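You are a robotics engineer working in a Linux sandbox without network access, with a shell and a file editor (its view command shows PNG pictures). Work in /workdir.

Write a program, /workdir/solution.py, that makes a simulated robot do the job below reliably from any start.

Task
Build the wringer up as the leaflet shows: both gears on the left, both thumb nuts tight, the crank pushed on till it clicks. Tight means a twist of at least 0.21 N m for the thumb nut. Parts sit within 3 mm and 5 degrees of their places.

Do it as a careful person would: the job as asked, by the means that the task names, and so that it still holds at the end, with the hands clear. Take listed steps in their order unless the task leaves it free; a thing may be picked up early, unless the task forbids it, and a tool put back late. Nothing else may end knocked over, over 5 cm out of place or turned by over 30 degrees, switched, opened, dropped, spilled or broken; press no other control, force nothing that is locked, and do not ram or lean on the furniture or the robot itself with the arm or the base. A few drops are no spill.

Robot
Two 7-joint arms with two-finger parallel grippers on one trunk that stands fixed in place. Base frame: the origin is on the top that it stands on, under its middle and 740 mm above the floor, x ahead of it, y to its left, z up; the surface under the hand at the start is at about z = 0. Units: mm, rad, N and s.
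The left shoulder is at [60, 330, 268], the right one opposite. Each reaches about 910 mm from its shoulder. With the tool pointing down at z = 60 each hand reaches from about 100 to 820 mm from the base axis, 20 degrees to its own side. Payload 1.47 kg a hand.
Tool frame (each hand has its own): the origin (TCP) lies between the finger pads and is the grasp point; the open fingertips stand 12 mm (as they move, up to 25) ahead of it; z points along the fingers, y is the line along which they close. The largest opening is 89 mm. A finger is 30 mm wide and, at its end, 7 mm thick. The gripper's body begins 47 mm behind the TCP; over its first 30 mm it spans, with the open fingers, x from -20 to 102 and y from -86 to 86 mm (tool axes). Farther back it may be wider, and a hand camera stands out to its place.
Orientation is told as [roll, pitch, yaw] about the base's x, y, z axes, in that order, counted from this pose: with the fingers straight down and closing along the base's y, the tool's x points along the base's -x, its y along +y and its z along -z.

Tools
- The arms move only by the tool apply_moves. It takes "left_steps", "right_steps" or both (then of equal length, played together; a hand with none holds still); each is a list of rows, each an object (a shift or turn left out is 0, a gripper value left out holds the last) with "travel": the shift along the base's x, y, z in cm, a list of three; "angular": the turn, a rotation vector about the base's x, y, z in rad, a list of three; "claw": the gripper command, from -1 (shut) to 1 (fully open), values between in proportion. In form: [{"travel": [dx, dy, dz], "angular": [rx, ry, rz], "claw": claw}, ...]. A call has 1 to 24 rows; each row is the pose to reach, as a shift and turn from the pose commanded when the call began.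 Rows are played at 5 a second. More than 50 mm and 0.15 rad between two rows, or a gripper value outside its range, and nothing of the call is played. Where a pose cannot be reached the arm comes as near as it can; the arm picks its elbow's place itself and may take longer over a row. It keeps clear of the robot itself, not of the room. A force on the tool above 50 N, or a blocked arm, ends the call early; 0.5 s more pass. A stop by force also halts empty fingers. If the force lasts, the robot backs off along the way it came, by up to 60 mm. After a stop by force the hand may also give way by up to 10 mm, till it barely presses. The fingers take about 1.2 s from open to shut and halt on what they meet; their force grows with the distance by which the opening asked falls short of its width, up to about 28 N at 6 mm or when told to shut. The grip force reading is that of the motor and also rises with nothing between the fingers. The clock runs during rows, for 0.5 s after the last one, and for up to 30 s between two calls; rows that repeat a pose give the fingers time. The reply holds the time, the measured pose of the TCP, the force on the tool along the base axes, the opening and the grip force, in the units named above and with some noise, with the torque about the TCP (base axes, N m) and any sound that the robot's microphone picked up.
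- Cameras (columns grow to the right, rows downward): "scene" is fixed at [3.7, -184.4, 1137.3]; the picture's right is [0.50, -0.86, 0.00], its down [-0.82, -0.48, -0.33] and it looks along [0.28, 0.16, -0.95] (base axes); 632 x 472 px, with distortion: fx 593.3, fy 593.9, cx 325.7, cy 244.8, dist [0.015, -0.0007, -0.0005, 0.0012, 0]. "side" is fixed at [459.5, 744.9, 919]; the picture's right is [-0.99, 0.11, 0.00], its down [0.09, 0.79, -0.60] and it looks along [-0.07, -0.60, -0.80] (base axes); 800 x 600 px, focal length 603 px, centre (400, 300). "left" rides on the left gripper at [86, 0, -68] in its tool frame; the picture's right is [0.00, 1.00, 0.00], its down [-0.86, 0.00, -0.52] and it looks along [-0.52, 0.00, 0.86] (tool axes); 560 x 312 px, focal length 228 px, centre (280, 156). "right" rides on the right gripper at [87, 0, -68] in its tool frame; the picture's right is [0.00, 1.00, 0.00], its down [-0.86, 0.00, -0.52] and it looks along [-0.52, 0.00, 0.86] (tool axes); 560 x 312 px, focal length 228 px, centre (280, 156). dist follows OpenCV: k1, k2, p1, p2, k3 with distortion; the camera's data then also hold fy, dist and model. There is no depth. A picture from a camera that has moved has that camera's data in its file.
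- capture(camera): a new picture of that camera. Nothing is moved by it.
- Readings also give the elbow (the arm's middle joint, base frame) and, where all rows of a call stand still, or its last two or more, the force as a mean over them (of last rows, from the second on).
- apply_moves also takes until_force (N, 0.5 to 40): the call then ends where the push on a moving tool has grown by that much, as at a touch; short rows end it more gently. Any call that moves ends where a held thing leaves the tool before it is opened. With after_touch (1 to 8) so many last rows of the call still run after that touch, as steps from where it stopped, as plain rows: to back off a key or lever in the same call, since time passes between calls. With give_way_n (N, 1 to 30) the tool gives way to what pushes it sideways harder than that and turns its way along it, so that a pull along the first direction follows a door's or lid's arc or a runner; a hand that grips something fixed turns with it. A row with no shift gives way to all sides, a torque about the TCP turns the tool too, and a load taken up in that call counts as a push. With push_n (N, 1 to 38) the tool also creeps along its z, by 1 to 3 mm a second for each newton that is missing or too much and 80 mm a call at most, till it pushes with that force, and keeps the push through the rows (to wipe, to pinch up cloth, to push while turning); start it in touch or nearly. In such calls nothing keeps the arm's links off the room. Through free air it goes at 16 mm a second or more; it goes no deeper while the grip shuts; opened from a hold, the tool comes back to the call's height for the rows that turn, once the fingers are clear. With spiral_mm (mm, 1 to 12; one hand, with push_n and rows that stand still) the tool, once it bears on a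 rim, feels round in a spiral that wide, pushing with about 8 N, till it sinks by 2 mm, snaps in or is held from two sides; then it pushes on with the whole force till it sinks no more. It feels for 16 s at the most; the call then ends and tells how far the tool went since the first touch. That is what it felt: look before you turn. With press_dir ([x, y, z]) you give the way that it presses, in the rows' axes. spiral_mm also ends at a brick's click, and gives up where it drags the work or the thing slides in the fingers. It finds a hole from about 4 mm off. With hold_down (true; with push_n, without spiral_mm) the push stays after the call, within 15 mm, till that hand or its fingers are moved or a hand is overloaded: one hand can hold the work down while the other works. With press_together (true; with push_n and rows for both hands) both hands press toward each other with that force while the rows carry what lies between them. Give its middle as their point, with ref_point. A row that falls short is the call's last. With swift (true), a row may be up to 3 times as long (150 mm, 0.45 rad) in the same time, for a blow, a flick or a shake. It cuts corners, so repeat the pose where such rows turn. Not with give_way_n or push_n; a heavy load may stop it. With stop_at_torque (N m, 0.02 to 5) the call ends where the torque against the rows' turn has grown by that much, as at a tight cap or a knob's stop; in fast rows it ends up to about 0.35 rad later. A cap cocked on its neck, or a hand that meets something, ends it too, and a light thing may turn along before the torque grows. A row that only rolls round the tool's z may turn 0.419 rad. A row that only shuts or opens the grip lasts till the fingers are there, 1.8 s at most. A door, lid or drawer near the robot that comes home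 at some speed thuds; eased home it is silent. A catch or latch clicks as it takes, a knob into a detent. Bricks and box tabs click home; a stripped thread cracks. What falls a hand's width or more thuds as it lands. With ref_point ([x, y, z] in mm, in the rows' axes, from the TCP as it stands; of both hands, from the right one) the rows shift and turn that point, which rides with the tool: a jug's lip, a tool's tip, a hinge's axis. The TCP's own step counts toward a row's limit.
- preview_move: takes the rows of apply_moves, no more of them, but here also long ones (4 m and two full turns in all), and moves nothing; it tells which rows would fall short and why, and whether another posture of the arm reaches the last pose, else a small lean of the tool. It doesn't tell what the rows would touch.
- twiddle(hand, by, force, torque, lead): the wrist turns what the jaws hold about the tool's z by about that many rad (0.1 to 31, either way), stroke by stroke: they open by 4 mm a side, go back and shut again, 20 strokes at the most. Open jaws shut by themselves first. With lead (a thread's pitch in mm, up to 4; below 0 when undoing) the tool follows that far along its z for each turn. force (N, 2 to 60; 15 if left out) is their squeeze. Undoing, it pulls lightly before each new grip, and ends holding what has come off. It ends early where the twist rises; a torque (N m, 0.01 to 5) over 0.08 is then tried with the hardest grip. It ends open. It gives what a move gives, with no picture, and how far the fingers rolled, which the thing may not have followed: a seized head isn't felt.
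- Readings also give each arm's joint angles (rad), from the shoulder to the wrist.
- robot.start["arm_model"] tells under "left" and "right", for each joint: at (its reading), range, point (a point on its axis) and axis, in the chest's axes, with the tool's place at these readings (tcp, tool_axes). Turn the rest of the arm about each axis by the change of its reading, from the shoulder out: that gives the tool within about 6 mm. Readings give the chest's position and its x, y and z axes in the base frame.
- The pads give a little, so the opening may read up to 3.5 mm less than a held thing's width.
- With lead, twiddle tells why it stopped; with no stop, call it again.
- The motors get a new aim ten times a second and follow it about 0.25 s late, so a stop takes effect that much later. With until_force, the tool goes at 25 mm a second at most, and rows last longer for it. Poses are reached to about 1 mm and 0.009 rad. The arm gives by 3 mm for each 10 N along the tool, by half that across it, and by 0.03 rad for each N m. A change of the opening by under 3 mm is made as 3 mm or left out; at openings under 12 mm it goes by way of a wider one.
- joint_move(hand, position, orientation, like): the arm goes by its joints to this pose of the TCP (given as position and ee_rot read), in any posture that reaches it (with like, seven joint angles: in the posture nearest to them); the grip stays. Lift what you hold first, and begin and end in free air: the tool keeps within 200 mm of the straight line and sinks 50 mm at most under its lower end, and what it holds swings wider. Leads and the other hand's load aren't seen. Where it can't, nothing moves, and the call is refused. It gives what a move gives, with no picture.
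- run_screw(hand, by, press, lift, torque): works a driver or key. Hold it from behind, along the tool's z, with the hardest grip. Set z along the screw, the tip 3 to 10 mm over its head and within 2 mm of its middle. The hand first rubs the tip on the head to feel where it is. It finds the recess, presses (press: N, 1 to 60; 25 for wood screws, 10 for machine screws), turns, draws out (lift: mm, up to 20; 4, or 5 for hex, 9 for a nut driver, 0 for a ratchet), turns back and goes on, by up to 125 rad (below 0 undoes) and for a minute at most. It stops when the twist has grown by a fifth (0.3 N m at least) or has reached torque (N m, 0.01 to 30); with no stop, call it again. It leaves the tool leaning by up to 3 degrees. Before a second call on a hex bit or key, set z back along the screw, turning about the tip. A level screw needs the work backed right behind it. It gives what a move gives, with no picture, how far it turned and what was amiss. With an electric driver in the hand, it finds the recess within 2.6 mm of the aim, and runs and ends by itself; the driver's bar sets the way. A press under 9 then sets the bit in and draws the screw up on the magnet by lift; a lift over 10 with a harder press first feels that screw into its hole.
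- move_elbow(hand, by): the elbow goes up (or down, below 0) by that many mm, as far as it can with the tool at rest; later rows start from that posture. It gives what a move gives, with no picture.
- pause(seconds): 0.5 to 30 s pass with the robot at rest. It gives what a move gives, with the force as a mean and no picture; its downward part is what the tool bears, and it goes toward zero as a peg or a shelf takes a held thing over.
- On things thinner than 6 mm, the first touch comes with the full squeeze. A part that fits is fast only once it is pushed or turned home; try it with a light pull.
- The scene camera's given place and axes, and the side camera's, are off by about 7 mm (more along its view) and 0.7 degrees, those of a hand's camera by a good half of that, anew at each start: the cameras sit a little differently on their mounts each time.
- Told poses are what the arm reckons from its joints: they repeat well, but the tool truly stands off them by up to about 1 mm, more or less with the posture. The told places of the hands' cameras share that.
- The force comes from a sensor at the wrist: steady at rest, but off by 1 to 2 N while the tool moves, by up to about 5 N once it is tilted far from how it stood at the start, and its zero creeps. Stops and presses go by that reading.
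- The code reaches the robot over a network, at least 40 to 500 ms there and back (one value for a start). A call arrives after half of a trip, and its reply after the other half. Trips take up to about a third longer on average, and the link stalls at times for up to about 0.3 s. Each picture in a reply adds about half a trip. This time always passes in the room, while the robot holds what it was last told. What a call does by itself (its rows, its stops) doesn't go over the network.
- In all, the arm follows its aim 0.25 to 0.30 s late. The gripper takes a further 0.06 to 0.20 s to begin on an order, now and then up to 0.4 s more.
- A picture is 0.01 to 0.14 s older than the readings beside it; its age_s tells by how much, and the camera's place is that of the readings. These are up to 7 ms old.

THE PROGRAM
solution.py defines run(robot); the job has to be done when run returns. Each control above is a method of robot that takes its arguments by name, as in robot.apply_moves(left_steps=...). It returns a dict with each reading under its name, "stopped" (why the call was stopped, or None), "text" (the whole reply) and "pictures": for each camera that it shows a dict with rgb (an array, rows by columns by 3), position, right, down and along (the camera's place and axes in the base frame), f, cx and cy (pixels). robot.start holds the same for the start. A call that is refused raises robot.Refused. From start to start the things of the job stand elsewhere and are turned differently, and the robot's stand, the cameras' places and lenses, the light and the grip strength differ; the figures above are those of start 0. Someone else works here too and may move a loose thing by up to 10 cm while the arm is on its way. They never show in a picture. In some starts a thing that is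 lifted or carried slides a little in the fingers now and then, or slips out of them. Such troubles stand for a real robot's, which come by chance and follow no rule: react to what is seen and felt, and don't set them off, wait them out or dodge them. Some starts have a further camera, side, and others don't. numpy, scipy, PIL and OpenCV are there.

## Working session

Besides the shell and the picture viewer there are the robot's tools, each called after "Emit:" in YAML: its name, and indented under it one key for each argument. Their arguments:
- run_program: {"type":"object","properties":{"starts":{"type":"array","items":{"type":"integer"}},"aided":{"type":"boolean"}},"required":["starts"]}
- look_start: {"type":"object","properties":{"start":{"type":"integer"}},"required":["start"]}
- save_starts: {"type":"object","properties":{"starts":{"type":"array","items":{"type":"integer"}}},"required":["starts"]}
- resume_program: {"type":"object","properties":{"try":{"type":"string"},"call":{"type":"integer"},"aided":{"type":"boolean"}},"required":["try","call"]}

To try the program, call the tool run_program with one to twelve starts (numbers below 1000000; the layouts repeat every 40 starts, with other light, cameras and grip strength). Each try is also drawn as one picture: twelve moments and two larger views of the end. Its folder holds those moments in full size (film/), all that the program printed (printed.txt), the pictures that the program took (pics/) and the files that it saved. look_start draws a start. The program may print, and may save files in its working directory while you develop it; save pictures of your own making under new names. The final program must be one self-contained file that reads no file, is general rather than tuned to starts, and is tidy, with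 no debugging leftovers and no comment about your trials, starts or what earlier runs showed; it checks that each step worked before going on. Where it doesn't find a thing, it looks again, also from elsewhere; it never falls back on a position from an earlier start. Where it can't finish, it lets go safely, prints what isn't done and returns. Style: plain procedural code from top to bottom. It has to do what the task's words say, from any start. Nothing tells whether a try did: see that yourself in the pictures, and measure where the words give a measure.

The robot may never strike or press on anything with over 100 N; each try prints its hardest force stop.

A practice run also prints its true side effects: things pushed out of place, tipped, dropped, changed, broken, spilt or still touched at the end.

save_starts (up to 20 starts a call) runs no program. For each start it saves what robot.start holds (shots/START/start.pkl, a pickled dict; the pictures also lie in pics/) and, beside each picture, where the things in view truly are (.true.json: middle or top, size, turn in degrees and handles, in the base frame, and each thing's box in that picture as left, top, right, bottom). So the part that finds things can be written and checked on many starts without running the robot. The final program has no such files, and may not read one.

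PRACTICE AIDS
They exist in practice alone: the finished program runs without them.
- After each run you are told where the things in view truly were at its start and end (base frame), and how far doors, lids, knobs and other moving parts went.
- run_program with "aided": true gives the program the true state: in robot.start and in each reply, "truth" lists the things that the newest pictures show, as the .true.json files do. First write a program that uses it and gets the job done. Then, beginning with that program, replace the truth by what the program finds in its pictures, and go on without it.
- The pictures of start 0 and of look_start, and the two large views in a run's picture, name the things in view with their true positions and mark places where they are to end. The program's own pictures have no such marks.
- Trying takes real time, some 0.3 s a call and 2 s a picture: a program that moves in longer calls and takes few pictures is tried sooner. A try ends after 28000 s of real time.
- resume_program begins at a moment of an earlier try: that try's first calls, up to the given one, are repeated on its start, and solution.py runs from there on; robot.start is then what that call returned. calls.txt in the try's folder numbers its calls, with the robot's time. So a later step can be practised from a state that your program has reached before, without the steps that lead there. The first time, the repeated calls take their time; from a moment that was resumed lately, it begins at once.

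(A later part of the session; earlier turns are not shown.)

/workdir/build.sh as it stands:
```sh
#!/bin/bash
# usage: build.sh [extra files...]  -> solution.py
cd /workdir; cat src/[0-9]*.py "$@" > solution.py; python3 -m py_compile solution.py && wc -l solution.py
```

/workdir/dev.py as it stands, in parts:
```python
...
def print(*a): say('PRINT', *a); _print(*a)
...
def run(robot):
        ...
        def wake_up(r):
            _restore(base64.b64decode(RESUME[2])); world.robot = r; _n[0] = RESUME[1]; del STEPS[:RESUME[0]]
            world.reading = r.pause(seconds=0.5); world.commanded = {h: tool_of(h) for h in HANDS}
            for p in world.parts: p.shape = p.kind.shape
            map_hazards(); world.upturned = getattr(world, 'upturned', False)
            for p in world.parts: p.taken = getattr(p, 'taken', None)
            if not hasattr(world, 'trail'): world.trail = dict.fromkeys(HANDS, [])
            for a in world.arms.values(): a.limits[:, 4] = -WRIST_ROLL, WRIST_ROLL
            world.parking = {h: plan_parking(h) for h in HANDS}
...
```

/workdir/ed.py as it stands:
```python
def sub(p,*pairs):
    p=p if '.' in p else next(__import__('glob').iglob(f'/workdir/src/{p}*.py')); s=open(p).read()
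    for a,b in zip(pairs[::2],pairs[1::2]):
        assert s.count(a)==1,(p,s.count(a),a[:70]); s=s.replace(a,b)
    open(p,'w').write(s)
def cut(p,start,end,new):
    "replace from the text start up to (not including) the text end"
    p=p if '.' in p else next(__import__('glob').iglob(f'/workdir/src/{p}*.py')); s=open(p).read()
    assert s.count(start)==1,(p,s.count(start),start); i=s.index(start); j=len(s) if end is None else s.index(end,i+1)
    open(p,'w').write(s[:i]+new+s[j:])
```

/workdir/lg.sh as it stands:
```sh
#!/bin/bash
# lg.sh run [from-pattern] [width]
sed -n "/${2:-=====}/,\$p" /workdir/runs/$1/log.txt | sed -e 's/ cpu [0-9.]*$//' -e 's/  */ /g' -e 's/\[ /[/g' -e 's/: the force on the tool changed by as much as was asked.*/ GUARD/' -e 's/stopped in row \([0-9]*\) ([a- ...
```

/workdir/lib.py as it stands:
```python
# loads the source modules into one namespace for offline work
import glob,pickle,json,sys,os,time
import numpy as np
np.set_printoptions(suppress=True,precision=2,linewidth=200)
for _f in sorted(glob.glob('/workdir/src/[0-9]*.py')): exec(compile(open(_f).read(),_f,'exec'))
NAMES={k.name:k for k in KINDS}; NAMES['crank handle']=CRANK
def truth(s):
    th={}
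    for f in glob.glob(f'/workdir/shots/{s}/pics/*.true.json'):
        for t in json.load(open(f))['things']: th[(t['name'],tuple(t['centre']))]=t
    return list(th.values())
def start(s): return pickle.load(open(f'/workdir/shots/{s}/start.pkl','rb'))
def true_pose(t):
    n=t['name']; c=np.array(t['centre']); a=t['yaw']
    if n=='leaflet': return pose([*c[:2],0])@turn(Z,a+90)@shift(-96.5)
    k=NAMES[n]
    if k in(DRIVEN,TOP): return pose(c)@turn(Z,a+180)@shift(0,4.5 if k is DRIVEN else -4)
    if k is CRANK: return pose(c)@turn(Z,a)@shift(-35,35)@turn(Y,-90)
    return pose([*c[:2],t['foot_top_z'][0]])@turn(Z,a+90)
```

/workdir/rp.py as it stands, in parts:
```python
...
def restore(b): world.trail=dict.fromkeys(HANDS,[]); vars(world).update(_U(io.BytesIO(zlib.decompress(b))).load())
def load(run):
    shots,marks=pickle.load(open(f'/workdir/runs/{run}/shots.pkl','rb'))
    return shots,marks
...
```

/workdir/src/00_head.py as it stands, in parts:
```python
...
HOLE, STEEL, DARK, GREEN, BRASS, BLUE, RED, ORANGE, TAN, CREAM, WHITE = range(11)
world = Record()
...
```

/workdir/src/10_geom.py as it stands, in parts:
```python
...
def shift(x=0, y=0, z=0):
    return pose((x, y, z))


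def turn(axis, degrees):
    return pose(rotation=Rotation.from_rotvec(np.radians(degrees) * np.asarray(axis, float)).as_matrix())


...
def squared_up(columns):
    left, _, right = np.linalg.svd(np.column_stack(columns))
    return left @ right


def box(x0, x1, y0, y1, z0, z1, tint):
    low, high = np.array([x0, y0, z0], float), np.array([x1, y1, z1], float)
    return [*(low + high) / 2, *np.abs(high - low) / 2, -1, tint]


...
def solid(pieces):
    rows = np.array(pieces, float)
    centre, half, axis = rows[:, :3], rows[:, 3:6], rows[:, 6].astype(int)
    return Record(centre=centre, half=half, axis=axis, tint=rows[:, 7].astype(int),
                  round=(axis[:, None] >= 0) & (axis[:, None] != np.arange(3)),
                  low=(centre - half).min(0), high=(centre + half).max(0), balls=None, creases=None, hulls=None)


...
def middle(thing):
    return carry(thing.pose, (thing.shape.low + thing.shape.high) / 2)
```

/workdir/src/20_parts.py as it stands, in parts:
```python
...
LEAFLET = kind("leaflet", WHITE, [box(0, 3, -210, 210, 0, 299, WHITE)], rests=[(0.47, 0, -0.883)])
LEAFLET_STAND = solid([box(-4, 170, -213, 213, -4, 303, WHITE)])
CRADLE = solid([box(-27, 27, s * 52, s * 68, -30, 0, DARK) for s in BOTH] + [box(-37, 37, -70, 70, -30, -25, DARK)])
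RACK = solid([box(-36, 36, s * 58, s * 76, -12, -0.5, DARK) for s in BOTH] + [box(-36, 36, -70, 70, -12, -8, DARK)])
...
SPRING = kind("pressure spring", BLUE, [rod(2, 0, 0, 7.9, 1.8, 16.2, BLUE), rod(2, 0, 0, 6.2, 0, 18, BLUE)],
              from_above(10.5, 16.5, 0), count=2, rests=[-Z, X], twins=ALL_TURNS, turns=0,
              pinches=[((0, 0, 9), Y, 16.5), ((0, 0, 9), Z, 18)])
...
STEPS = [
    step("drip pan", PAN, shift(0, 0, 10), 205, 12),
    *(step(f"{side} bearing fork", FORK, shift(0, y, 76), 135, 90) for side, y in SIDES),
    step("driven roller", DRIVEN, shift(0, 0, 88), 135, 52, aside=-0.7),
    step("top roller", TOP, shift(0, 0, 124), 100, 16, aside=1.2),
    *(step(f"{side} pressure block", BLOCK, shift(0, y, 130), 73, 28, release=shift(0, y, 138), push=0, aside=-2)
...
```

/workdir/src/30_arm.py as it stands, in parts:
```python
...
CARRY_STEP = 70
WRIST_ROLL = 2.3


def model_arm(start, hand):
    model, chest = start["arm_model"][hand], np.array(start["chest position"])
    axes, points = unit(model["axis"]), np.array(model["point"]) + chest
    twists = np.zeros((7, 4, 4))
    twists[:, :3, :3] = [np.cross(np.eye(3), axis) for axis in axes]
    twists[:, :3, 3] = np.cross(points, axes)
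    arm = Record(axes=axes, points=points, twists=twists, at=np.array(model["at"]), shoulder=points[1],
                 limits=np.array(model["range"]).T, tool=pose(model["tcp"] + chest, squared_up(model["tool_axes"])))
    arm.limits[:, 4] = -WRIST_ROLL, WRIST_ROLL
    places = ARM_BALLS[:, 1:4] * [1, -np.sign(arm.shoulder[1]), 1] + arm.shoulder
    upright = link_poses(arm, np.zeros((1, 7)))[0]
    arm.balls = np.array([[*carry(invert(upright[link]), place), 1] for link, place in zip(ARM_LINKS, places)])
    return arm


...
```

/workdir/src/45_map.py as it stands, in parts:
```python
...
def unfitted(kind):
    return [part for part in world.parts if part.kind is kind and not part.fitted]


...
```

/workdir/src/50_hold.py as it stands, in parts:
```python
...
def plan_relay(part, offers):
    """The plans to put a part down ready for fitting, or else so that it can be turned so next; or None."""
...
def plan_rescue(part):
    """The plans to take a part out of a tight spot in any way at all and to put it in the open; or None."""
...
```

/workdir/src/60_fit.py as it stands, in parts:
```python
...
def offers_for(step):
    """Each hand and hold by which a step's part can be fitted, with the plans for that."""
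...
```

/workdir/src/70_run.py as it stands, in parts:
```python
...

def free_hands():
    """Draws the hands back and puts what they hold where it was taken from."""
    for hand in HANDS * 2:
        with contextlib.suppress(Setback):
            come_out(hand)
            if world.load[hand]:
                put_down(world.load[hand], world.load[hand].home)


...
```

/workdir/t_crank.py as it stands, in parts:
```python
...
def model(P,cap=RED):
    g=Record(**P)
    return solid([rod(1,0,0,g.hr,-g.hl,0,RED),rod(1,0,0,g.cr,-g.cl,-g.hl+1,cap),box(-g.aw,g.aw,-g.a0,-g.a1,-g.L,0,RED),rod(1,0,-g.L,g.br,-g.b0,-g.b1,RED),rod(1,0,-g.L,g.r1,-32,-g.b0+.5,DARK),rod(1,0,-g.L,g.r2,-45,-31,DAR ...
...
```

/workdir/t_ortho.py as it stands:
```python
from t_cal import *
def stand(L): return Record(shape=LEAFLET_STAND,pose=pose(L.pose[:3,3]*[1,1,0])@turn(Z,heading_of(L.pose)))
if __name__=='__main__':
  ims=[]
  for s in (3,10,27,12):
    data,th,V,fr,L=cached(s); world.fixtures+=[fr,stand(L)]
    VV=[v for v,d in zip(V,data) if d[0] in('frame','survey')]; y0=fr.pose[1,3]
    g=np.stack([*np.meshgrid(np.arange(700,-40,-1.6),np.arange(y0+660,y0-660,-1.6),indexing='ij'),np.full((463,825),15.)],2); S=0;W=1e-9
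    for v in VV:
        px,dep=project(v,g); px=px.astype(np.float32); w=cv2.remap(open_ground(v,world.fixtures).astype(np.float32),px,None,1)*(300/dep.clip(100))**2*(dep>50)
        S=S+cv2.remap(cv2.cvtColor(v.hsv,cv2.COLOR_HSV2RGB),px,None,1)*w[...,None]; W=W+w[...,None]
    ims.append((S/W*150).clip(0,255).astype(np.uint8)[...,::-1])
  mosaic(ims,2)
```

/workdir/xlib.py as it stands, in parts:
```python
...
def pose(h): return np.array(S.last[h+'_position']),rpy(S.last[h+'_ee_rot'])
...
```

```bash
cd /workdir && cat > e.py <<'EOF'
from ed import *
sub('30','''WRIST_ROLL = 2.3
''','''# Beyond these joint angles the robot tends to take another posture than the one asked.
USUAL_RANGE = np.array([(-4, 4), (-1.25, 4), (-4, 4), (-4, 4), (-2.3, 2.3), (-1.45, 4), (-4, 4)]).T
''','''                 limits=np.array(model["range"]).T, tool=pose(model["tcp"] + chest, squared_up(model["tool_axes"])))
    arm.limits[:, 4] = -WRIST_ROLL, WRIST_ROLL
''','''                 limits=np.clip(np.transpose(model["range"]), *USUAL_RANGE),
                 tool=pose(model["tcp"] + chest, squared_up(model["tool_axes"])))
''')
sub('20','''LEAFLET_STAND = solid([box(-4, 170, -213, 213, -4, 303, WHITE)])
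''','''# The stand is kept clear of as a whole, unless a part may have got in at its open sides.
LEAFLET_STAND = solid([box(-4, 170, -213, 213, -4, 303, WHITE)])
OPEN_STAND = solid([box(-4, 7, -213, 213, -4, 303, WHITE), box(-4, 170, -135, 135, -4, 303, WHITE)])
''')
sub('70','''            free_hands()
            if any(''','''            if patience < 14:
                world.leaflet.shape = OPEN_STAND
            free_hands()
            if any(''')
sub('dev.py','''a.limits[:, 4] = -WRIST_ROLL, WRIST_ROLL''','''a.limits = np.clip(a.limits, *USUAL_RANGE)''')
EOF
PYTHONPATH=. python3 e.py && cat > t_x.py <<'EOF'
from rp import *
shots,marks=load('040_start234')
m=[m for m in marks if m[0]=='find_again' and m[1]>700][2]; restore(m[2]); world.reading=[s for s in shots if s[0]<=m[1]][-1][3]
for a in world.arms.values(): a.limits = np.clip(a.limits, *USUAL_RANGE)
world.leaflet.shape=OPEN_STAND
sp=unfitted(SPRING)[0]; sp.sure=True
offers=offers_for(STEPS[8])
for name,p in (('up',sp.pose.copy()),('side',pose(middle(sp))@turn(X,90)@shift(z=-9)),('side2',pose(middle(sp))@turn(Y,90)@shift(z=-9))):
    sp.pose=p; t=time.time(); pr=plan_relay(sp,offers) or plan_rescue(sp); print(name,time.time()-t)
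    if pr:
        for p in pr: print(p.hand,p.cost,p.opening,[x[:3,3].round() for x in p.path],p.path[-1][:3,2],p.path[-1][:3,1])
EOF
python3 t_x.py; ls shots | wc -l; (time python3 t_plan.py 0 1 2 3) 2>&1 | cut -c1-330
```

```text
up 4.763986825942993
right 2.98888915140339 27.5 [array([ 627., -185.,  149.]), array([ 619., -173.,  122.]), array([ 612., -162.,   96.]), array([ 604., -151.,   69.]), array([ 598., -141.,   47.]), array([ 594., -136.,   31.])] [-0.25  0.38 -0.89] [ 0.83  0.55 -0.  ]
right 1.173166840643867 32.5 [array([490., -94., 116.]), array([490., -84.,  71.]), array([490., -78.,  46.]), array([490., -78.,  31.])] [-0.    0.45 -0.89] [1. 0. 0.]
side 14.182798624038696
right 9.662260637140383 22.5 [array([ 587., -173.,  159.]), array([ 587., -165.,  130.]), array([ 587., -157.,  101.]), array([ 587., -149.,   72.]), array([ 587., -143.,   48.]), array([ 587., -139.,   32.])] [ 0.    0.26 -0.97] [-1.  0. -0.]
right 1.7620942327028573 27.5 [array([484., -87., 115.]), array([485., -81.,  70.]), array([486., -78.,  45.]), array([486., -78.,  30.])] [ 0.07  0.25 -0.97] [-0.96  0.27 -0.  ]
side2 27.905763149261475
right 9.630894077832519 24 [array([ 587., -169.,  159.]), array([ 587., -162.,  130.]), array([ 587., -155.,  101.]), array([ 587., -148.,   72.]), array([ 587., -142.,   48.]), array([ 587., -138.,   31.])] [ 0.    0.24 -0.97] [-1.  0.  0.]
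right 1.7261272083103316 29 [array([482., -85., 115.]), array([484., -80.,  70.]), array([485., -77.,  45.]), array([485., -77.,  30.])] [ 0.09  0.23 -0.97] [-0.93  0.36  0.  ]
40
0 [340.  50.] l0.6 l0.4 r0.4 r1.0 l1.0 r0.6 l0.8(g14) l0.4 l0.5 r0.6 l0.5(g16) Rl[0.8 g18]20/20>l0.4:14s l2.5 l1.7 Rl[0.7 g99]20/20>Rl[3.7 g99]20/70>r6.8 42
1 [340.  50.] r0.6 l0.6 l2.1 r1.0 l1.0 r0.7 l2.0 l0.4 r1.7 r0.6 l0.4 l0.4 l2.5 l1.7 Rl[0.7 g99]20/20>Rl[3.7 g99]20/70>r6.8 31
3 [ 290. -100.] r0.7 l0.8 r4.8 r0.6 r0.6 l0.8 l3.0(g11) l0.5 l0.7(g17) r0.6 Rl[0.6 g65]20/20>l0.6:34s Rr[0.8 g88]35/35>l1.3:16s l1.9 r1.6 Rl[0.8 g99]20/20>Rl[1.7 g99]20/70>r6.3 74

real	2m27.793s
user	2m27.734s
sys	0m0.094s
```

```bash
cd /workdir && ./lg.sh 040_start232 "===== right thumb" 210 | head -80; ./lg.sh 040_start224 "===== left spring" 200 | head -12;  ./lg.sh 040_start229 "===== right pressure" 200 | head -10; ./lg.sh 040_start235 "===== right pressure" 200 | head -10
```

```text
[601 1148] ===== right thumb nut
[609 1162] examine 0.95 [0.2 0. 0. ]
[614 1169] pick_up thumb nut right sup 0.95 moved [0.5 0.4 0. ] width 27.3 cost 2.4 lean 0
[621 1185] POSTURE left from [1.08, 0.28, -0.23, 1.83, -0.36, 0.61, -1.14] like [1.0, 0.46, -0.03, 2.16, 0.51, -1.63, -0.59] got [-0.0, -0.12, 0.95, 2.42, -2.6, 1.36, 2.49] None
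[624 1196] post_watcher ['left', 'right'] cam [-45. 298. 299.]
[627 1197] mg 2 sup 0.89 change [-0.1 0.2 -0.6 0.1 0.1 -0. ] at [20.2 -110.1 214. -0.3 -0.1 179.9] 
[632 1201] mg 2 sup 0.86 change [-0.9 0.1 -0.2 -0. 0.1 0. ] at [20.7 -109.8 188.1 -0.4 -0.1 180. ] 
[634 1204] insert at [19.4 -110.1 180.9 -0.2 -0.4 -179.9] F [0.7, 0.4, 0.3]
[636 1206] centre_on_nut 9.0 moved [0.2 0.1 -1.5]
[637 1206] twiddle right [358.0, -359.9, 207.5] [0.4, 0.0, 0.5] 0.0 | fingers rolled: 0.0 / strokes: 0 / stopped: the jaws are shut, and hold nothing
[639 1211] centre_on_nut 9.0 moved [1. -0.6 -0.1]
[640 1211] twiddle right [359.7, -359.9, 207.5] [0.4, -0.2, 0.3] 0.0 | fingers rolled: 0.0 / strokes: 0 / stopped: the jaws are shut, and hold nothing
[640 1214] tighten False
[651 1233] fit_at_seat 3 views sup 0.01 off [-0.7 0.4 0.1 -0.2 -0.2 -0. ]
[657 1248] fit_at_seat 4 views sup 0.00 off [-0.8 0.3 0.4 -0.2 -0.3 -0. ]
[672 1290] identify 1 views at [362.5 -172.8 25. ]: thumb nut 0.32 [365.8 -168.3 38.7] up [-1. 0. 0.]
[675 1296] identify 2 views at [362.5 -172.8 25. ]: pressure block 0.28 [335.7 -201.1 34.7] up [-0. -0.8 -0.6]
[678 1307] identify 1 views at [370. -197.8 51. ]: thumb nut 0.29 [346.1 -213.1 64.7] up [-1. -0. 0.]
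[681 1312] identify 2 views at [370. -197.8 51. ]: bearing fork 0.28 [346.1 -196.5 69. ] up [-1. 0. 0.]
[684 1324] identify 1 views at [377.5 -222.8 77. ]: thumb nut 0.00 [346.8 -230. 83.6] up [0. 0. 1.]
[716 1384] POSTURE right from [0.47, -0.77, 0.3, 2.1, -0.11, 1.72, 0.07] like [0.98, -1.46, 0.34, 2.42, -0.4, 1.71, 0.94] got [2.9, -1.03, -0.04, 2.2, -0.63, 2.74, 2.4] None
[724 1400] identify 1 views at [377.5 139.7 0. ]: bearing fork 0.28 [398.7 111.1 18. ] up [-1. 0. -0.]
[730 1413] identify 2 views at [377.5 139.7 0. ]: pressure block 0.35 [387.9 175.3 11.5] up [-0. -1. -0.]
[733 1426] identify 3 views at [377.5 139.7 0. ]: pressure block 0.24 [398.4 172.5 11.2] up [0. -0. 1.]
[737 1443] identify 1 views at [692.5 -442.8 0. ]: pressure block 0.46 [660.9 -423.9 11. ] up [-0. 0. 1.]
[740 1450] identify 2 views at [692.5 -442.8 0. ]: pressure block 0.50 [686.5 -424.2 11.1] up [0. -0. 1.]
[746 1486] identify 1 views at [317.5 -312.8 12. ]: thumb nut 0.87 [323.4 -319.5 18.6] up [0. -0. 1.]
[750 1493] identify 2 views at [317.5 -312.8 12. ]: thumb nut 0.96 [314.3 -310.7 28.5] up [-0.9 0.2 0.3]
[750 1493] find_again thumb nut
[750 1493] PRINT right thumb nut: the right thumb nut is not in its place
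[750 1493] ===== right thumb nut
[750 1493] plan_relay False
[750 1493] plan_rescue False
[758 1541] examine 0.83 [0.9 -0.3 0. ]
[761 1544] am left [300.4, -298.4, 61.0] [-0.5, -1.3, 0.1] 0.0 | row 6 GUARD
[766 1552] drag True thumb nut from [314.3 -310.7 28.5] to [324.3 -293.3 28.5]
[778 1576] route none
[778 1576] route none
[778 1576] route none
[786 1595] identify 1 views at [65. 122.2 0. ]: thumb nut 0.00 [54.9 145. 6.6] up [0. 0. 1.]
[789 1598] identify 1 views at [40. 134.7 0. ]: bearing fork 0.00 [21. 154.5 25. ] up [0. 0. 1.]
[792 1603] identify 1 views at [10. 104.7 0. ]: bearing fork 0.00 [4.9 74.1 25. ] up [0. 0. 1.]
[800 1633] identify 1 views at [317.5 -307.8 12. ]: thumb nut 0.93 [316.2 -305.9 25.7] up [-1. -0. 0.]
[804 1640] identify 2 views at [317.5 -307.8 12. ]: thumb nut 0.97 [315.7 -306.6 25.8] up [-1. 0. -0.]
[804 1640] find_again thumb nut
[804 1640] plan_relay False
[804 1640] plan_rescue False
[811 1682] examine 0.83 [1.9 1.2 -0.1]
[814 1685] am left [307.1, -298.9, 61.5] [-0.2, -0.7, 0.0] 0.0 | row 6 GUARD
[819 1694] drag True thumb nut from [315.7 -306.6 25.8] to [315.7 -266.6 25.8]
[821 1700] POSTURE right from [0.97, -0.72, -1.58, 1.68, -0.09, 1.56, -0.04] like [0.1, -1.51, -0.4, 2.64, 0.1, 1.48, -0.8] got [-0.49, -1.3, -0.25, 2.61, 0.46, 1.65, -1.29] None
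[837 1731] identify 1 views at [77.5 79.7 0. ]: bearing fork 0.00 [46.8 49.1 25. ] up [0. 0. 1.]
[840 1736] identify 1 views at [127.5 49.7 0. ]: thumb nut 0.00 [132.4 38.9 6.6] up [0. 0. 1.]
[844 1754] identify 1 views at [320. -285.3 12. ]: thumb nut 0.92 [315.1 -285.9 18.6] up [-0. 0. 1.]
[848 1761] identify 2 views at [320. -285.3 12. ]: thumb nut 0.95 [315.1 -286.4 18.7] up [-0. -0. 1.]
[848 1761] find_again thumb nut
[848 1761] plan_relay False
[848 1761] plan_rescue False
[857 1808] examine 0.00 [0. 0. 0.]
[860 1811] am left [298.2, -280.5, 49.2] [-0.7, -1.6, 0.2] 0.0 | row 5 GUARD
[865 1820] drag True thumb nut from [315.1 -286.4 18.7] to [332.4 -276.4 18.7]
[876 1846] identify 1 views at [447.5 -12.8 0. ]: bearing fork 0.48 [473.2 -22.4 18. ] up [-1. -0. 0.]
[881 1858] identify 2 views at [447.5 -12.8 0. ]: thumb nut 0.47 [467.3 -34.4 13.7] up [-1. -0. -0.]
[884 1869] identify 3 views at [447.5 -12.8 0. ]: thumb nut 0.41 [467.4 -34.4 13.7] up [-1. -0. -0.]
[896 1917] identify 1 views at [330. -275.3 12. ]: thumb nut 0.91 [327.3 -275.4 18.6] up [0. -0. 1.]
[901 1931] identify 2 views at [330. -275.3 12. ]: thumb nut 0.92 [328.7 -276. 18.8] up [0. -0. 1.]
[901 1931] find_again thumb nut
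[901 1931] PRINT right thumb nut: no way was found to bring the right thumb nut to its place
[901 1931] ===== right thumb nut
[918 1975] identify 1 views at [455. 139.7 0. ]: thumb nut 0.29 [466.6 112.4 13.7] up [-1. 0. 0.]
[924 1990] identify 2 views at [455. 139.7 0. ]: pressure block 0.36 [461.6 166.7 11.5] up [-0. -1. -0.]
[927 1999] identify 3 views at [455. 139.7 0. ]: bearing fork 0.28 [474.1 125.8 18.6] up [-1. -0. 0.]
[930 2024] identify 1 views at [337.5 -277.8 12. ]: thumb nut 0.92 [326.5 -275.3 18.6] up [0. -0. 1.]
[934 2034] identify 2 views at [337.5 -277.8 12. ]: thumb nut 0.95 [328. -276.1 18.8] up [0. 0. 1.]
[934 2034] find_again thumb nut
[934 2034] plan_relay False
[934 2034] plan_rescue True
[943 2081] examine 0.91 [2.1 0.1 0.1]
[948 2089] pick_up thumb nut left sup 0.91 moved [3.4 -1.7 0. ] width 27.9 cost 3.7 lean 44
[948 2089] route none
[434 755] ===== left spring
[443 776] examine 0.76 [-0.3 0.8 0.1]
[447 782] PRINT left spring: the pressure spring was not caught
[449 785] ===== left spring
[456 795] identify 1 views at [217.5 -102.2 0. ]: pressure spring 0.93 [218.1 -101.2 9. ] up [-0. 0. 1.]
[460 802] identify 2 views at [217.5 -102.2 0. ]: pressure spring 0.97 [217.9 -101.7 9. ] up [-0. 0. 1.]
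[460 802] find_again pressure spring
[467 816] examine 0.90 [-0.2 -0.2 0.2]
[472 824] pick_up pressure spring left sup 0.90 moved [0.5 -0.7 0. ] width 16.7 cost 0.2 lean 0
[481 844] post_watcher ['right', 'left'] cam [-32. 111. 210.]
[484 845] mg 2 sup 0.79 change [-0.2 -0.9 0.3 -0. 0.1 -0. ] at [-0.9 110.4 212.5 -0.3 -0.2 179.8] 
[489 851] mg 2 sup 0.50 change [-0.1 0.3 -0.2 -0.1 -0. 0. ] at [-0.6 109.7 163.4 -0.2 -0.4 -179.6] 
[423 776] ===== right pressure block
[423 776] plan_relay True
[431 796] examine 0.89 [0.3 -0.3 0.1]
[436 804] pick_up pressure block right sup 0.89 moved [1.4 -1.1 0. ] width 36.0 cost 0.3 lean 0
[439 809] am right [210.2, 5.2, 26.5] [0.1, -0.1, 1.5] 36.0 | row 6 GUARD
[449 828] identify 1 views at [210.1 5.2 0. ]: pressure block 0.93 [209.8 7.3 11. ] up [-0. 0. 1.]
[456 842] identify 2 views at [210.1 5.2 0. ]: pressure block 0.95 [210.7 6.8 11.1] up [0. -0. 1.]
[456 842] put_down pressure block at [210. 5.4 26.3]
[463 852] examine 0.00 [0.2 2.1 0. ]
[463 852] PRINT right pressure block: the pressure block does not lie as it was seen
[374 719] ===== right pressure block
[381 730] examine 0.03 [-0.6 -1.4 0. ]
[381 730] PRINT right pressure block: the pressure block does not lie as it was seen
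[383 733] ===== right pressure block
[392 749] identify 1 views at [420. -270.3 0. ]: pressure block 0.89 [419.7 -266.4 11.1] up [-0. 0. 1.]
[397 761] identify 2 views at [420. -270.3 0. ]: pressure block 0.93 [419.4 -267. 11.1] up [-0. -0. 1.]
[397 761] find_again pressure block
[404 776] examine 0.90 [-0.1 0.4 0. ]
[409 784] pick_up pressure block right sup 0.90 moved [-1. -0.8 0. ] width 23.1 cost 1.2 lean 0
[417 806] post_watcher ['left', 'right'] cam [-128. 473. 212.]
```

```bash
cd /workdir; ls; wc -l src/*.py; ./build.sh; awk 'length>120' solution.py | head; python3 t_unused.py
```

```text
J.npy
__pycache__
armfit.py
build.sh
c1.py
cal.pkl
carve.py
carve2.py
colstat.py
dev.py
drop.py
drop3.py
e.py
ed.py
exp.py
frameP.pkl
fv.py
grid.py
hist.py
jlog.py
kin0.py
leaf.py
lg.sh
lib.py
log.txt
maps.py
meas.py
mframe.py
mkres.py
mparts.py
o1.txt
o2.txt
pics
res.py
rp.py
runs
shots
show.py
solution.py
src
src_bak1
src_bak2
src_bak3
src_bak4
src_bak5
start0
stats.py
stop.py
stop1.py
t_bound.py
t_cal.py
t_cal2.py
t_close.py
t_cr2.py
t_crank.py
t_crop.py
t_det.py
t_drop.py
t_fail.py
t_hit.py
t_lost.py
t_map.py
t_meas.py
t_mem.py
t_ortho.py
t_plan.py
t_plan0.py
t_route.py
t_unused.py
t_view.py
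t_x.py
t_y.py
tri.py
v
vox.pkl
x1.py
x2.py
x3.py
x4.py
x5.py
x6.py
x7.py
x_arm.py
xlib.py
    44 src/00_head.py
   202 src/10_geom.py
   163 src/20_parts.py
   317 src/30_arm.py
   165 src/35_move.py
   350 src/40_see.py
   306 src/45_map.py
   346 src/50_hold.py
   349 src/60_fit.py
    56 src/70_run.py
  2298 total
2298 solution.py
unused def run
attrs never read []
```

```bash
cd /workdir; cat src/00_head.py src/20_parts.py src/70_run.py
```

```text
"""Builds the bench wringer in the order of its leaflet.

The hand cameras find the frame and the parts and fit solid models to their edges. One hand carries
each part to just above its place, both cameras measure it there against the frame, and it goes in
under a force guard. Lengths are in mm, poses are 4 x 4 matrices in the base frame.
"""
import contextlib
import functools
import itertools
from types import SimpleNamespace as Record

import cv2
import numpy as np
from scipy.ndimage import map_coordinates
from scipy.sparse.csgraph import shortest_path
from scipy.spatial.transform import Rotation

HANDS = ("left", "right")
OTHER = {"left": "right", "right": "left"}
X, Y, Z = np.eye(3)
FINGERS_DOWN = np.diag([-1.0, 1.0, -1.0])
WIDE_OPEN = 89.0
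EDGE_STEP = 1.2
MAP_CELL = 2.5
WORK_SPAN = 570
BOTH = (1, -1)
PAIRS = list(itertools.product(BOTH, BOTH))
HOLE, STEEL, DARK, GREEN, BRASS, BLUE, RED, ORANGE, TAN, CREAM, WHITE = range(11)

world = Record()


class Setback(Exception):
    """A move or a step did not work out."""


class Loss(Setback):
    """A part is nowhere to be seen."""


class Refusal(Setback):
    """The robot declined a call, and nothing moved."""


# ---------------------------------------------------------------- the things of the job

HALF_TURNS = [turn(Z, 0), turn(Z, 180)]
ROLLS = [turn(Y, angle) for angle in (0, 12, -12, 22, -22, 35, -35, 48, -48)]
ALL_TURNS = [turn(Z, angle) for angle in range(0, 360, 30)]


def fingertip(width):
    """How far the fingertips stand ahead of the TCP at this opening."""
    return np.sqrt(55 ** 2 - (width / 2 - 9) ** 2) - 30


@functools.cache
def gripper(width, camera=True):
    tip, pad = fingertip(width), width / 2
    swing = np.arcsin((pad - 9) / 55) + 0.42
    pieces = []
    for side in BOTH:
        root, joint = np.array([pad + 11, tip - 45]), np.array([pad + 26, tip - 61])
        knuckle = np.array([35 + 51 * np.sin(swing), -91 + 51 * np.cos(swing)])
        pieces += [box(-15.5, 15.5, side * pad, side * (pad + 7.5), tip - 39, tip, DARK),
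                   box(-8.5, 8.5, side * (pad + 4), side * (pad + 13.5), tip - 45, tip - 10, DARK),
                   rod(0, side * root[0], root[1], 6.5, -13, 13, DARK)]
        pieces += [rod(0, side * y, z, 8, -8, 8, DARK)
                   for y, z in ((root + joint) / 2, joint, (joint + knuckle) / 2, knuckle)]
    pieces += [box(-21, 21, -52, 52, -59, -47, WHITE), box(-27, 27, -54, 54, -107, -53, WHITE),
               box(-38, 38, -50, 50, -165, -89, WHITE), box(-62, -32, -20, 20, -125, -83, DARK)]
    if camera:
        pieces += [box(72, 108, -16, 16, -100, -63, DARK), box(36, 80, -10, 10, -132, -95, DARK)]
    return solid(pieces)


def grasp(tips, closing, approach, width):
    """A way to hold a part: the tool's pose in the part's axes, with the fingertips' middle at tips."""
    closing, approach = unit(closing), unit(approach)
    axes = np.column_stack([np.cross(closing, approach), closing, approach])
    return Record(pose=pose(np.asarray(tips) - approach * fingertip(width), axes), width=width)


def from_above(height, width, raised):
    """Grasps across y with the fingertips at a height: upright, and leaning with the tips raised by so much."""
    return [grasp((0, 0, height + raised * abs(side)), Y, 0.36 * side * X - Z, width) for side in (0, *BOTH)]


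def along_y(x, z, width, *offsets):
    """Pinches across x, in the middle of a long part and so far to either side of it."""
    return [((x, y, z), X, width) for y in (0, *offsets, *(-offset for offset in offsets))]


def channel(height):
    """The four flanges by which a fork or a block rides on the posts."""
    return [box(a * 11, a * 18, b * 8, b * 11.5, 0, height, BRASS) for a, b in PAIRS]


def roller(tint, shaft_end):
    return [rod(1, 0, 0, 18, -95, 95, tint), rod(1, 0, 0, 6, -shaft_end, 125, STEEL),
            rod(1, 0, 0, 18.5, 124, 134, STEEL)]


def kind(name, tint, pieces, grasps=(), count=1, rests=(), twins=HALF_TURNS[:1], turns=360, rack=0,
         pinches=(), ready=-Z):
    """A kind of thing, in the axes that it has in the wringer.

    grasps are those that can fit it. rests are the directions that can point down when it lies, from the
    usual one on, and ready is the one that it is fitted from. twins are the turns that leave it as it is,
    and turns is the range in degrees over which it looks different. rack is the height of its rack.
    pinches are the middle, the direction and the width of each pair of faces that the pads can hold.
    """
    return Record(name=name, tint=tint, shape=solid(pieces), grasps=list(grasps), count=count,
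                  rests=[unit(down) for down in rests or [-Z]], twins=twins, turns=turns, rack=rack,
                  pinches=list(pinches), ready=ready)


FRAME = kind("frame", GREEN, [box(-62, 62, -126, 126, 0, 10, GREEN)] + [
    piece for s in BOTH for piece in (
        box(-27, 27, s * 103, s * 117, 9, 76, GREEN), box(-25, 25, s * 91.5, s * 95.5, 9, 15, GREEN),
        box(s * 43.5, s * 47.5, -60, 60, 9, 15, GREEN), rod(2, 20, s * 110, 4, 159, 182, STEEL),
        rod(2, -20, s * 110, 4, 159, 173, STEEL))] + [
    piece for a, s in PAIRS for piece in (
        box(a * 13, a * 27, s * 103, s * 117, 75, 160, GREEN), box(a * 26, a * 76, s * 103, s * 117, 74, 88, GREEN),
        rod(2, a * 58, s * 110, 3, 87, 100, STEEL))])
LEAFLET = kind("leaflet", WHITE, [box(0, 3, -210, 210, 0, 299, WHITE)], rests=[(0.47, 0, -0.883)])
# The stand is kept clear of as a whole, unless a part may have got in at its open sides.
LEAFLET_STAND = solid([box(-4, 170, -213, 213, -4, 303, WHITE)])
OPEN_STAND = solid([box(-4, 7, -213, 213, -4, 303, WHITE), box(-4, 170, -135, 135, -4, 303, WHITE)])
CRADLE = solid([box(-27, 27, s * 52, s * 68, -30, 0, DARK) for s in BOTH] + [box(-37, 37, -70, 70, -30, -25, DARK)])
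RACK = solid([box(-36, 36, s * 58, s * 76, -12, -0.5, DARK) for s in BOTH] + [box(-36, 36, -70, 70, -12, -8, DARK)])

PAN = kind("drip pan", WHITE,
           [box(-41, 41, -89, 89, 0, 2.5, WHITE)] + [box(s * 39, s * 42, -90, 90, 0, 20, WHITE) for s in BOTH]
           + [box(-42, 42, s * 87, s * 90, 0, 20, WHITE) for s in BOTH],
           [grasp((40.5, -12 * s, 7.5), s * X, -Z, 3) for s in BOTH], twins=HALF_TURNS, turns=180,
           pinches=[pinch for s in BOTH for pinch in (
               *along_y(s * 40.5, 13, 3, 55), ((0, s * 88.5, 13), Y, 3), ((0, s * 68, 10), X, 84))])
FORK = kind("bearing fork", BRASS,
            [box(-12, 12, -11.5, 11.5, 0, 6, BRASS)] + [box(s * 7, s * 12, -11.5, 11.5, 0, 50, BRASS) for s in BOTH]
            + channel(50), from_above(39.5, 23, 1), count=2, rests=[-Z, X, Y, Z], twins=HALF_TURNS,
            turns=180, pinches=[((0, 0, 25), Y, 23), ((0, 0, 25), X, 36), ((0, 0, 25), Z, 50)])
ROLLER_GRASPS = [grasp((0, -10 * s, -8), s * X, -Z, 36) for s in BOTH]
DRIVEN = kind("driven roller", ORANGE, roller(ORANGE, 143), ROLLER_GRASPS, twins=ROLLS, rack=12,
              pinches=along_y(0, 0, 36, 55))
TOP = kind("top roller", CREAM, roller(CREAM, 126), ROLLER_GRASPS, twins=ROLLS, rack=12,
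           pinches=along_y(0, 0, 36, 55))
BLOCK = kind("pressure block", BRASS,
             [box(-12, 12, -11.5, 11.5, 0, 12, BRASS), rod(2, 0, 0, 4, 11, 22, STEEL)] + channel(12),
             from_above(6, 23, 1.5), count=2, rests=[-Z, X, Y, (0, 4, 3), (5, 0, 7)], twins=HALF_TURNS, turns=180,
             pinches=[((0, 0, 7), Y, 23), ((0, 0, 7), X, 36)])
SPRING = kind("pressure spring", BLUE, [rod(2, 0, 0, 7.9, 1.8, 16.2, BLUE), rod(2, 0, 0, 6.2, 0, 18, BLUE)],
              from_above(10.5, 16.5, 0), count=2, rests=[-Z, X], twins=ALL_TURNS, turns=0,
              pinches=[((0, 0, 9), Y, 16.5), ((0, 0, 9), Z, 18)])
BAR = kind("top bar", RED,
           [box(-28, 28, -122, 122, 0, 10, RED)] + [rod(2, a * 20, s * 110, 5, -0.12, 10.12, HOLE) for a, s in PAIRS],
           [grasp((0, 0, 0), s * X, -Z, 56) for s in BOTH], turns=180, rack=12,
           pinches=along_y(0, 5, 56, 50, 95))
NUT = kind("thumb nut", BRASS, [rod(2, 0, 0, 13.7, 0, 13, BRASS), rod(2, 0, 0, 4, -0.12, 13.12, HOLE)],
           [grasp((0, 0, 3), Y, -Z, 27)], count=2, rests=[-Z, X], twins=ALL_TURNS, turns=0,
           pinches=[((0, 0, 6.5), Y, 27), ((0, 0, 6.5), Z, 13)])
BOARD = kind("feed board", TAN,
             [box(-21, 21, -122, 122, 0, 8, TAN)] + [rod(2, 0, s * 110, 4, -0.12, 8.12, HOLE) for s in BOTH],
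             [grasp((0, y, 2 - y / 30), s * X, -y / 150 * Y - Z, 42) for s in BOTH for y in (0, 30)],
             count=2, rests=[-Z, (1, 0, -1.8), (-1, 0, -1.8)], turns=180, rack=12, pinches=along_y(0, 4, 42, 50, 100))
CRANK = kind("crank", RED,
             [rod(1, 0, 0, 12, -20.5, 0, RED), rod(1, 0, 0, 9.3, -23, -19.5, RED),
              box(-7.3, 7.3, -18.8, -5.8, -69, 0, RED), rod(1, 0, -69, 11.5, -19.5, -2, RED),
              rod(1, 0, -69, 9.3, -45, -19, DARK), rod(1, 0, -69, 11.2, -67, -44, DARK),
              rod(1, 0, -69, 7, -69.5, -66, DARK)],
             [grasp((0, -1 - 15.5 * np.sin(lean) - 3, -4 * np.sin(lean)), X, (0, np.cos(lean), -np.sin(lean)), 24)
              for lean in (0.2, 0.35, 0.5)],
             rests=[X, -X, Y], ready=Y, pinches=[((0, -55, -69), Z, 23), ((0, -11, 0), X, 24)])
FAMILIES = [BOARD], [BAR], [DRIVEN], [TOP], [PAN], [CRANK], [FORK, BLOCK, NUT], [SPRING]
KINDS = sum(FAMILIES, [])


def step(name, kind, seat, clear, entry, way=Z, release=None, push=10, aside=0, short=2.5):
    """A step of the leaflet, in the frame's axes.

    The part is let go at release, which is its seat unless told. It comes there along the way, first
    stopping so many mm off to be clear of the frame, and again just before its entry. It is in when it is
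    less than short from its release. Where it could settle to either side, it is then moved aside along x.
    """
    return Record(name=name, kind=kind, seat=seat, release=seat if release is None else release, way=way,
                  stops=(clear, (clear + entry) / 2, entry, entry / 2, 0), push=push, aside=aside, short=short)


SIDES = (("left", 110), ("right", -110))
BOARD_LEAN = 24.5
STEPS = [
    step("drip pan", PAN, shift(0, 0, 10), 205, 12),
    *(step(f"{side} bearing fork", FORK, shift(0, y, 76), 135, 90) for side, y in SIDES),
    step("driven roller", DRIVEN, shift(0, 0, 88), 135, 52, aside=-0.7),
    step("top roller", TOP, shift(0, 0, 124), 100, 16, aside=1.2),
    *(step(f"{side} pressure block", BLOCK, shift(0, y, 130), 73, 28, release=shift(0, y, 138), push=0, aside=-2)
      for side, y in SIDES),
    *(step(f"{side} spring", SPRING, shift(-1, y, 142), 70, 22, push=4) for side, y in SIDES),
    step("top bar", BAR, shift(0, 0, 160), 52, 28),
    *(step(f"{side} thumb nut", NUT, shift(20, y, 170), 32, 6, release=shift(20, y, 182), push=5, short=-0.2)
      for side, y in SIDES),
    *(step(f"{side} feed board", BOARD, shift(s * 58, 0, 88), 65, 10, turn(Y, s * BOARD_LEAN)[:3, 2],
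           shift(s * 58, 0, 100) @ turn(Y, s * BOARD_LEAN) @ shift(z=-3), 0)
      for side, s in (("near", -1), ("far", 1))),
    step("crank", CRANK, shift(0, -126.5, 88), 60, 16, -Y, shift(0, -134, 88))]


# ---------------------------------------------------------------- the job

STEP_SECONDS = 3000


def free_hands():
    """Draws the hands back and puts what they hold where it was taken from."""
    for hand in HANDS * 2:
        with contextlib.suppress(Setback):
            come_out(hand)
            if world.load[hand]:
                put_down(world.load[hand], world.load[hand].home)


def complete(step):
    patience, deadline = 16, world.reading["time"] + STEP_SECONDS
    while patience > 0 and world.reading["time"] < deadline:
        try:
            return do_step(step)
        except Setback as trouble:
            print(f"{step.name}: {trouble}")
            patience -= 8 if isinstance(trouble, Loss) else 1
            if patience < 14:
                world.leaflet.shape = OPEN_STAND
            free_hands()
            if any(world.load.values()):
                break
    raise Setback(f"the {step.name} could not be fitted")


def retire(hand):
    """Sets down what a hand still holds, below where it is, and parks the arm."""
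    with contextlib.suppress(Setback):
        part = world.load[hand]
        if part:
            above = world.commanded[hand]
            glide(hand, shift(z=-above[2, 3]) @ above, 10, guard=4)
            let_go(part, sure=False)
            set_opening(hand, part.width + 10)
            glide(hand, above, 10, guard=15)
    with contextlib.suppress(Setback):
        park(hand)


def run(robot):
    wake_up(robot)
    steps = list(STEPS)
    try:
        map_table()
        while steps:
            complete(steps[0])
            steps.pop(0)
    except Setback as trouble:
        print(f"Giving up: {trouble}. Not done: {', '.join(step.name for step in steps)}.")
    for hand in HANDS:
        retire(hand)
```

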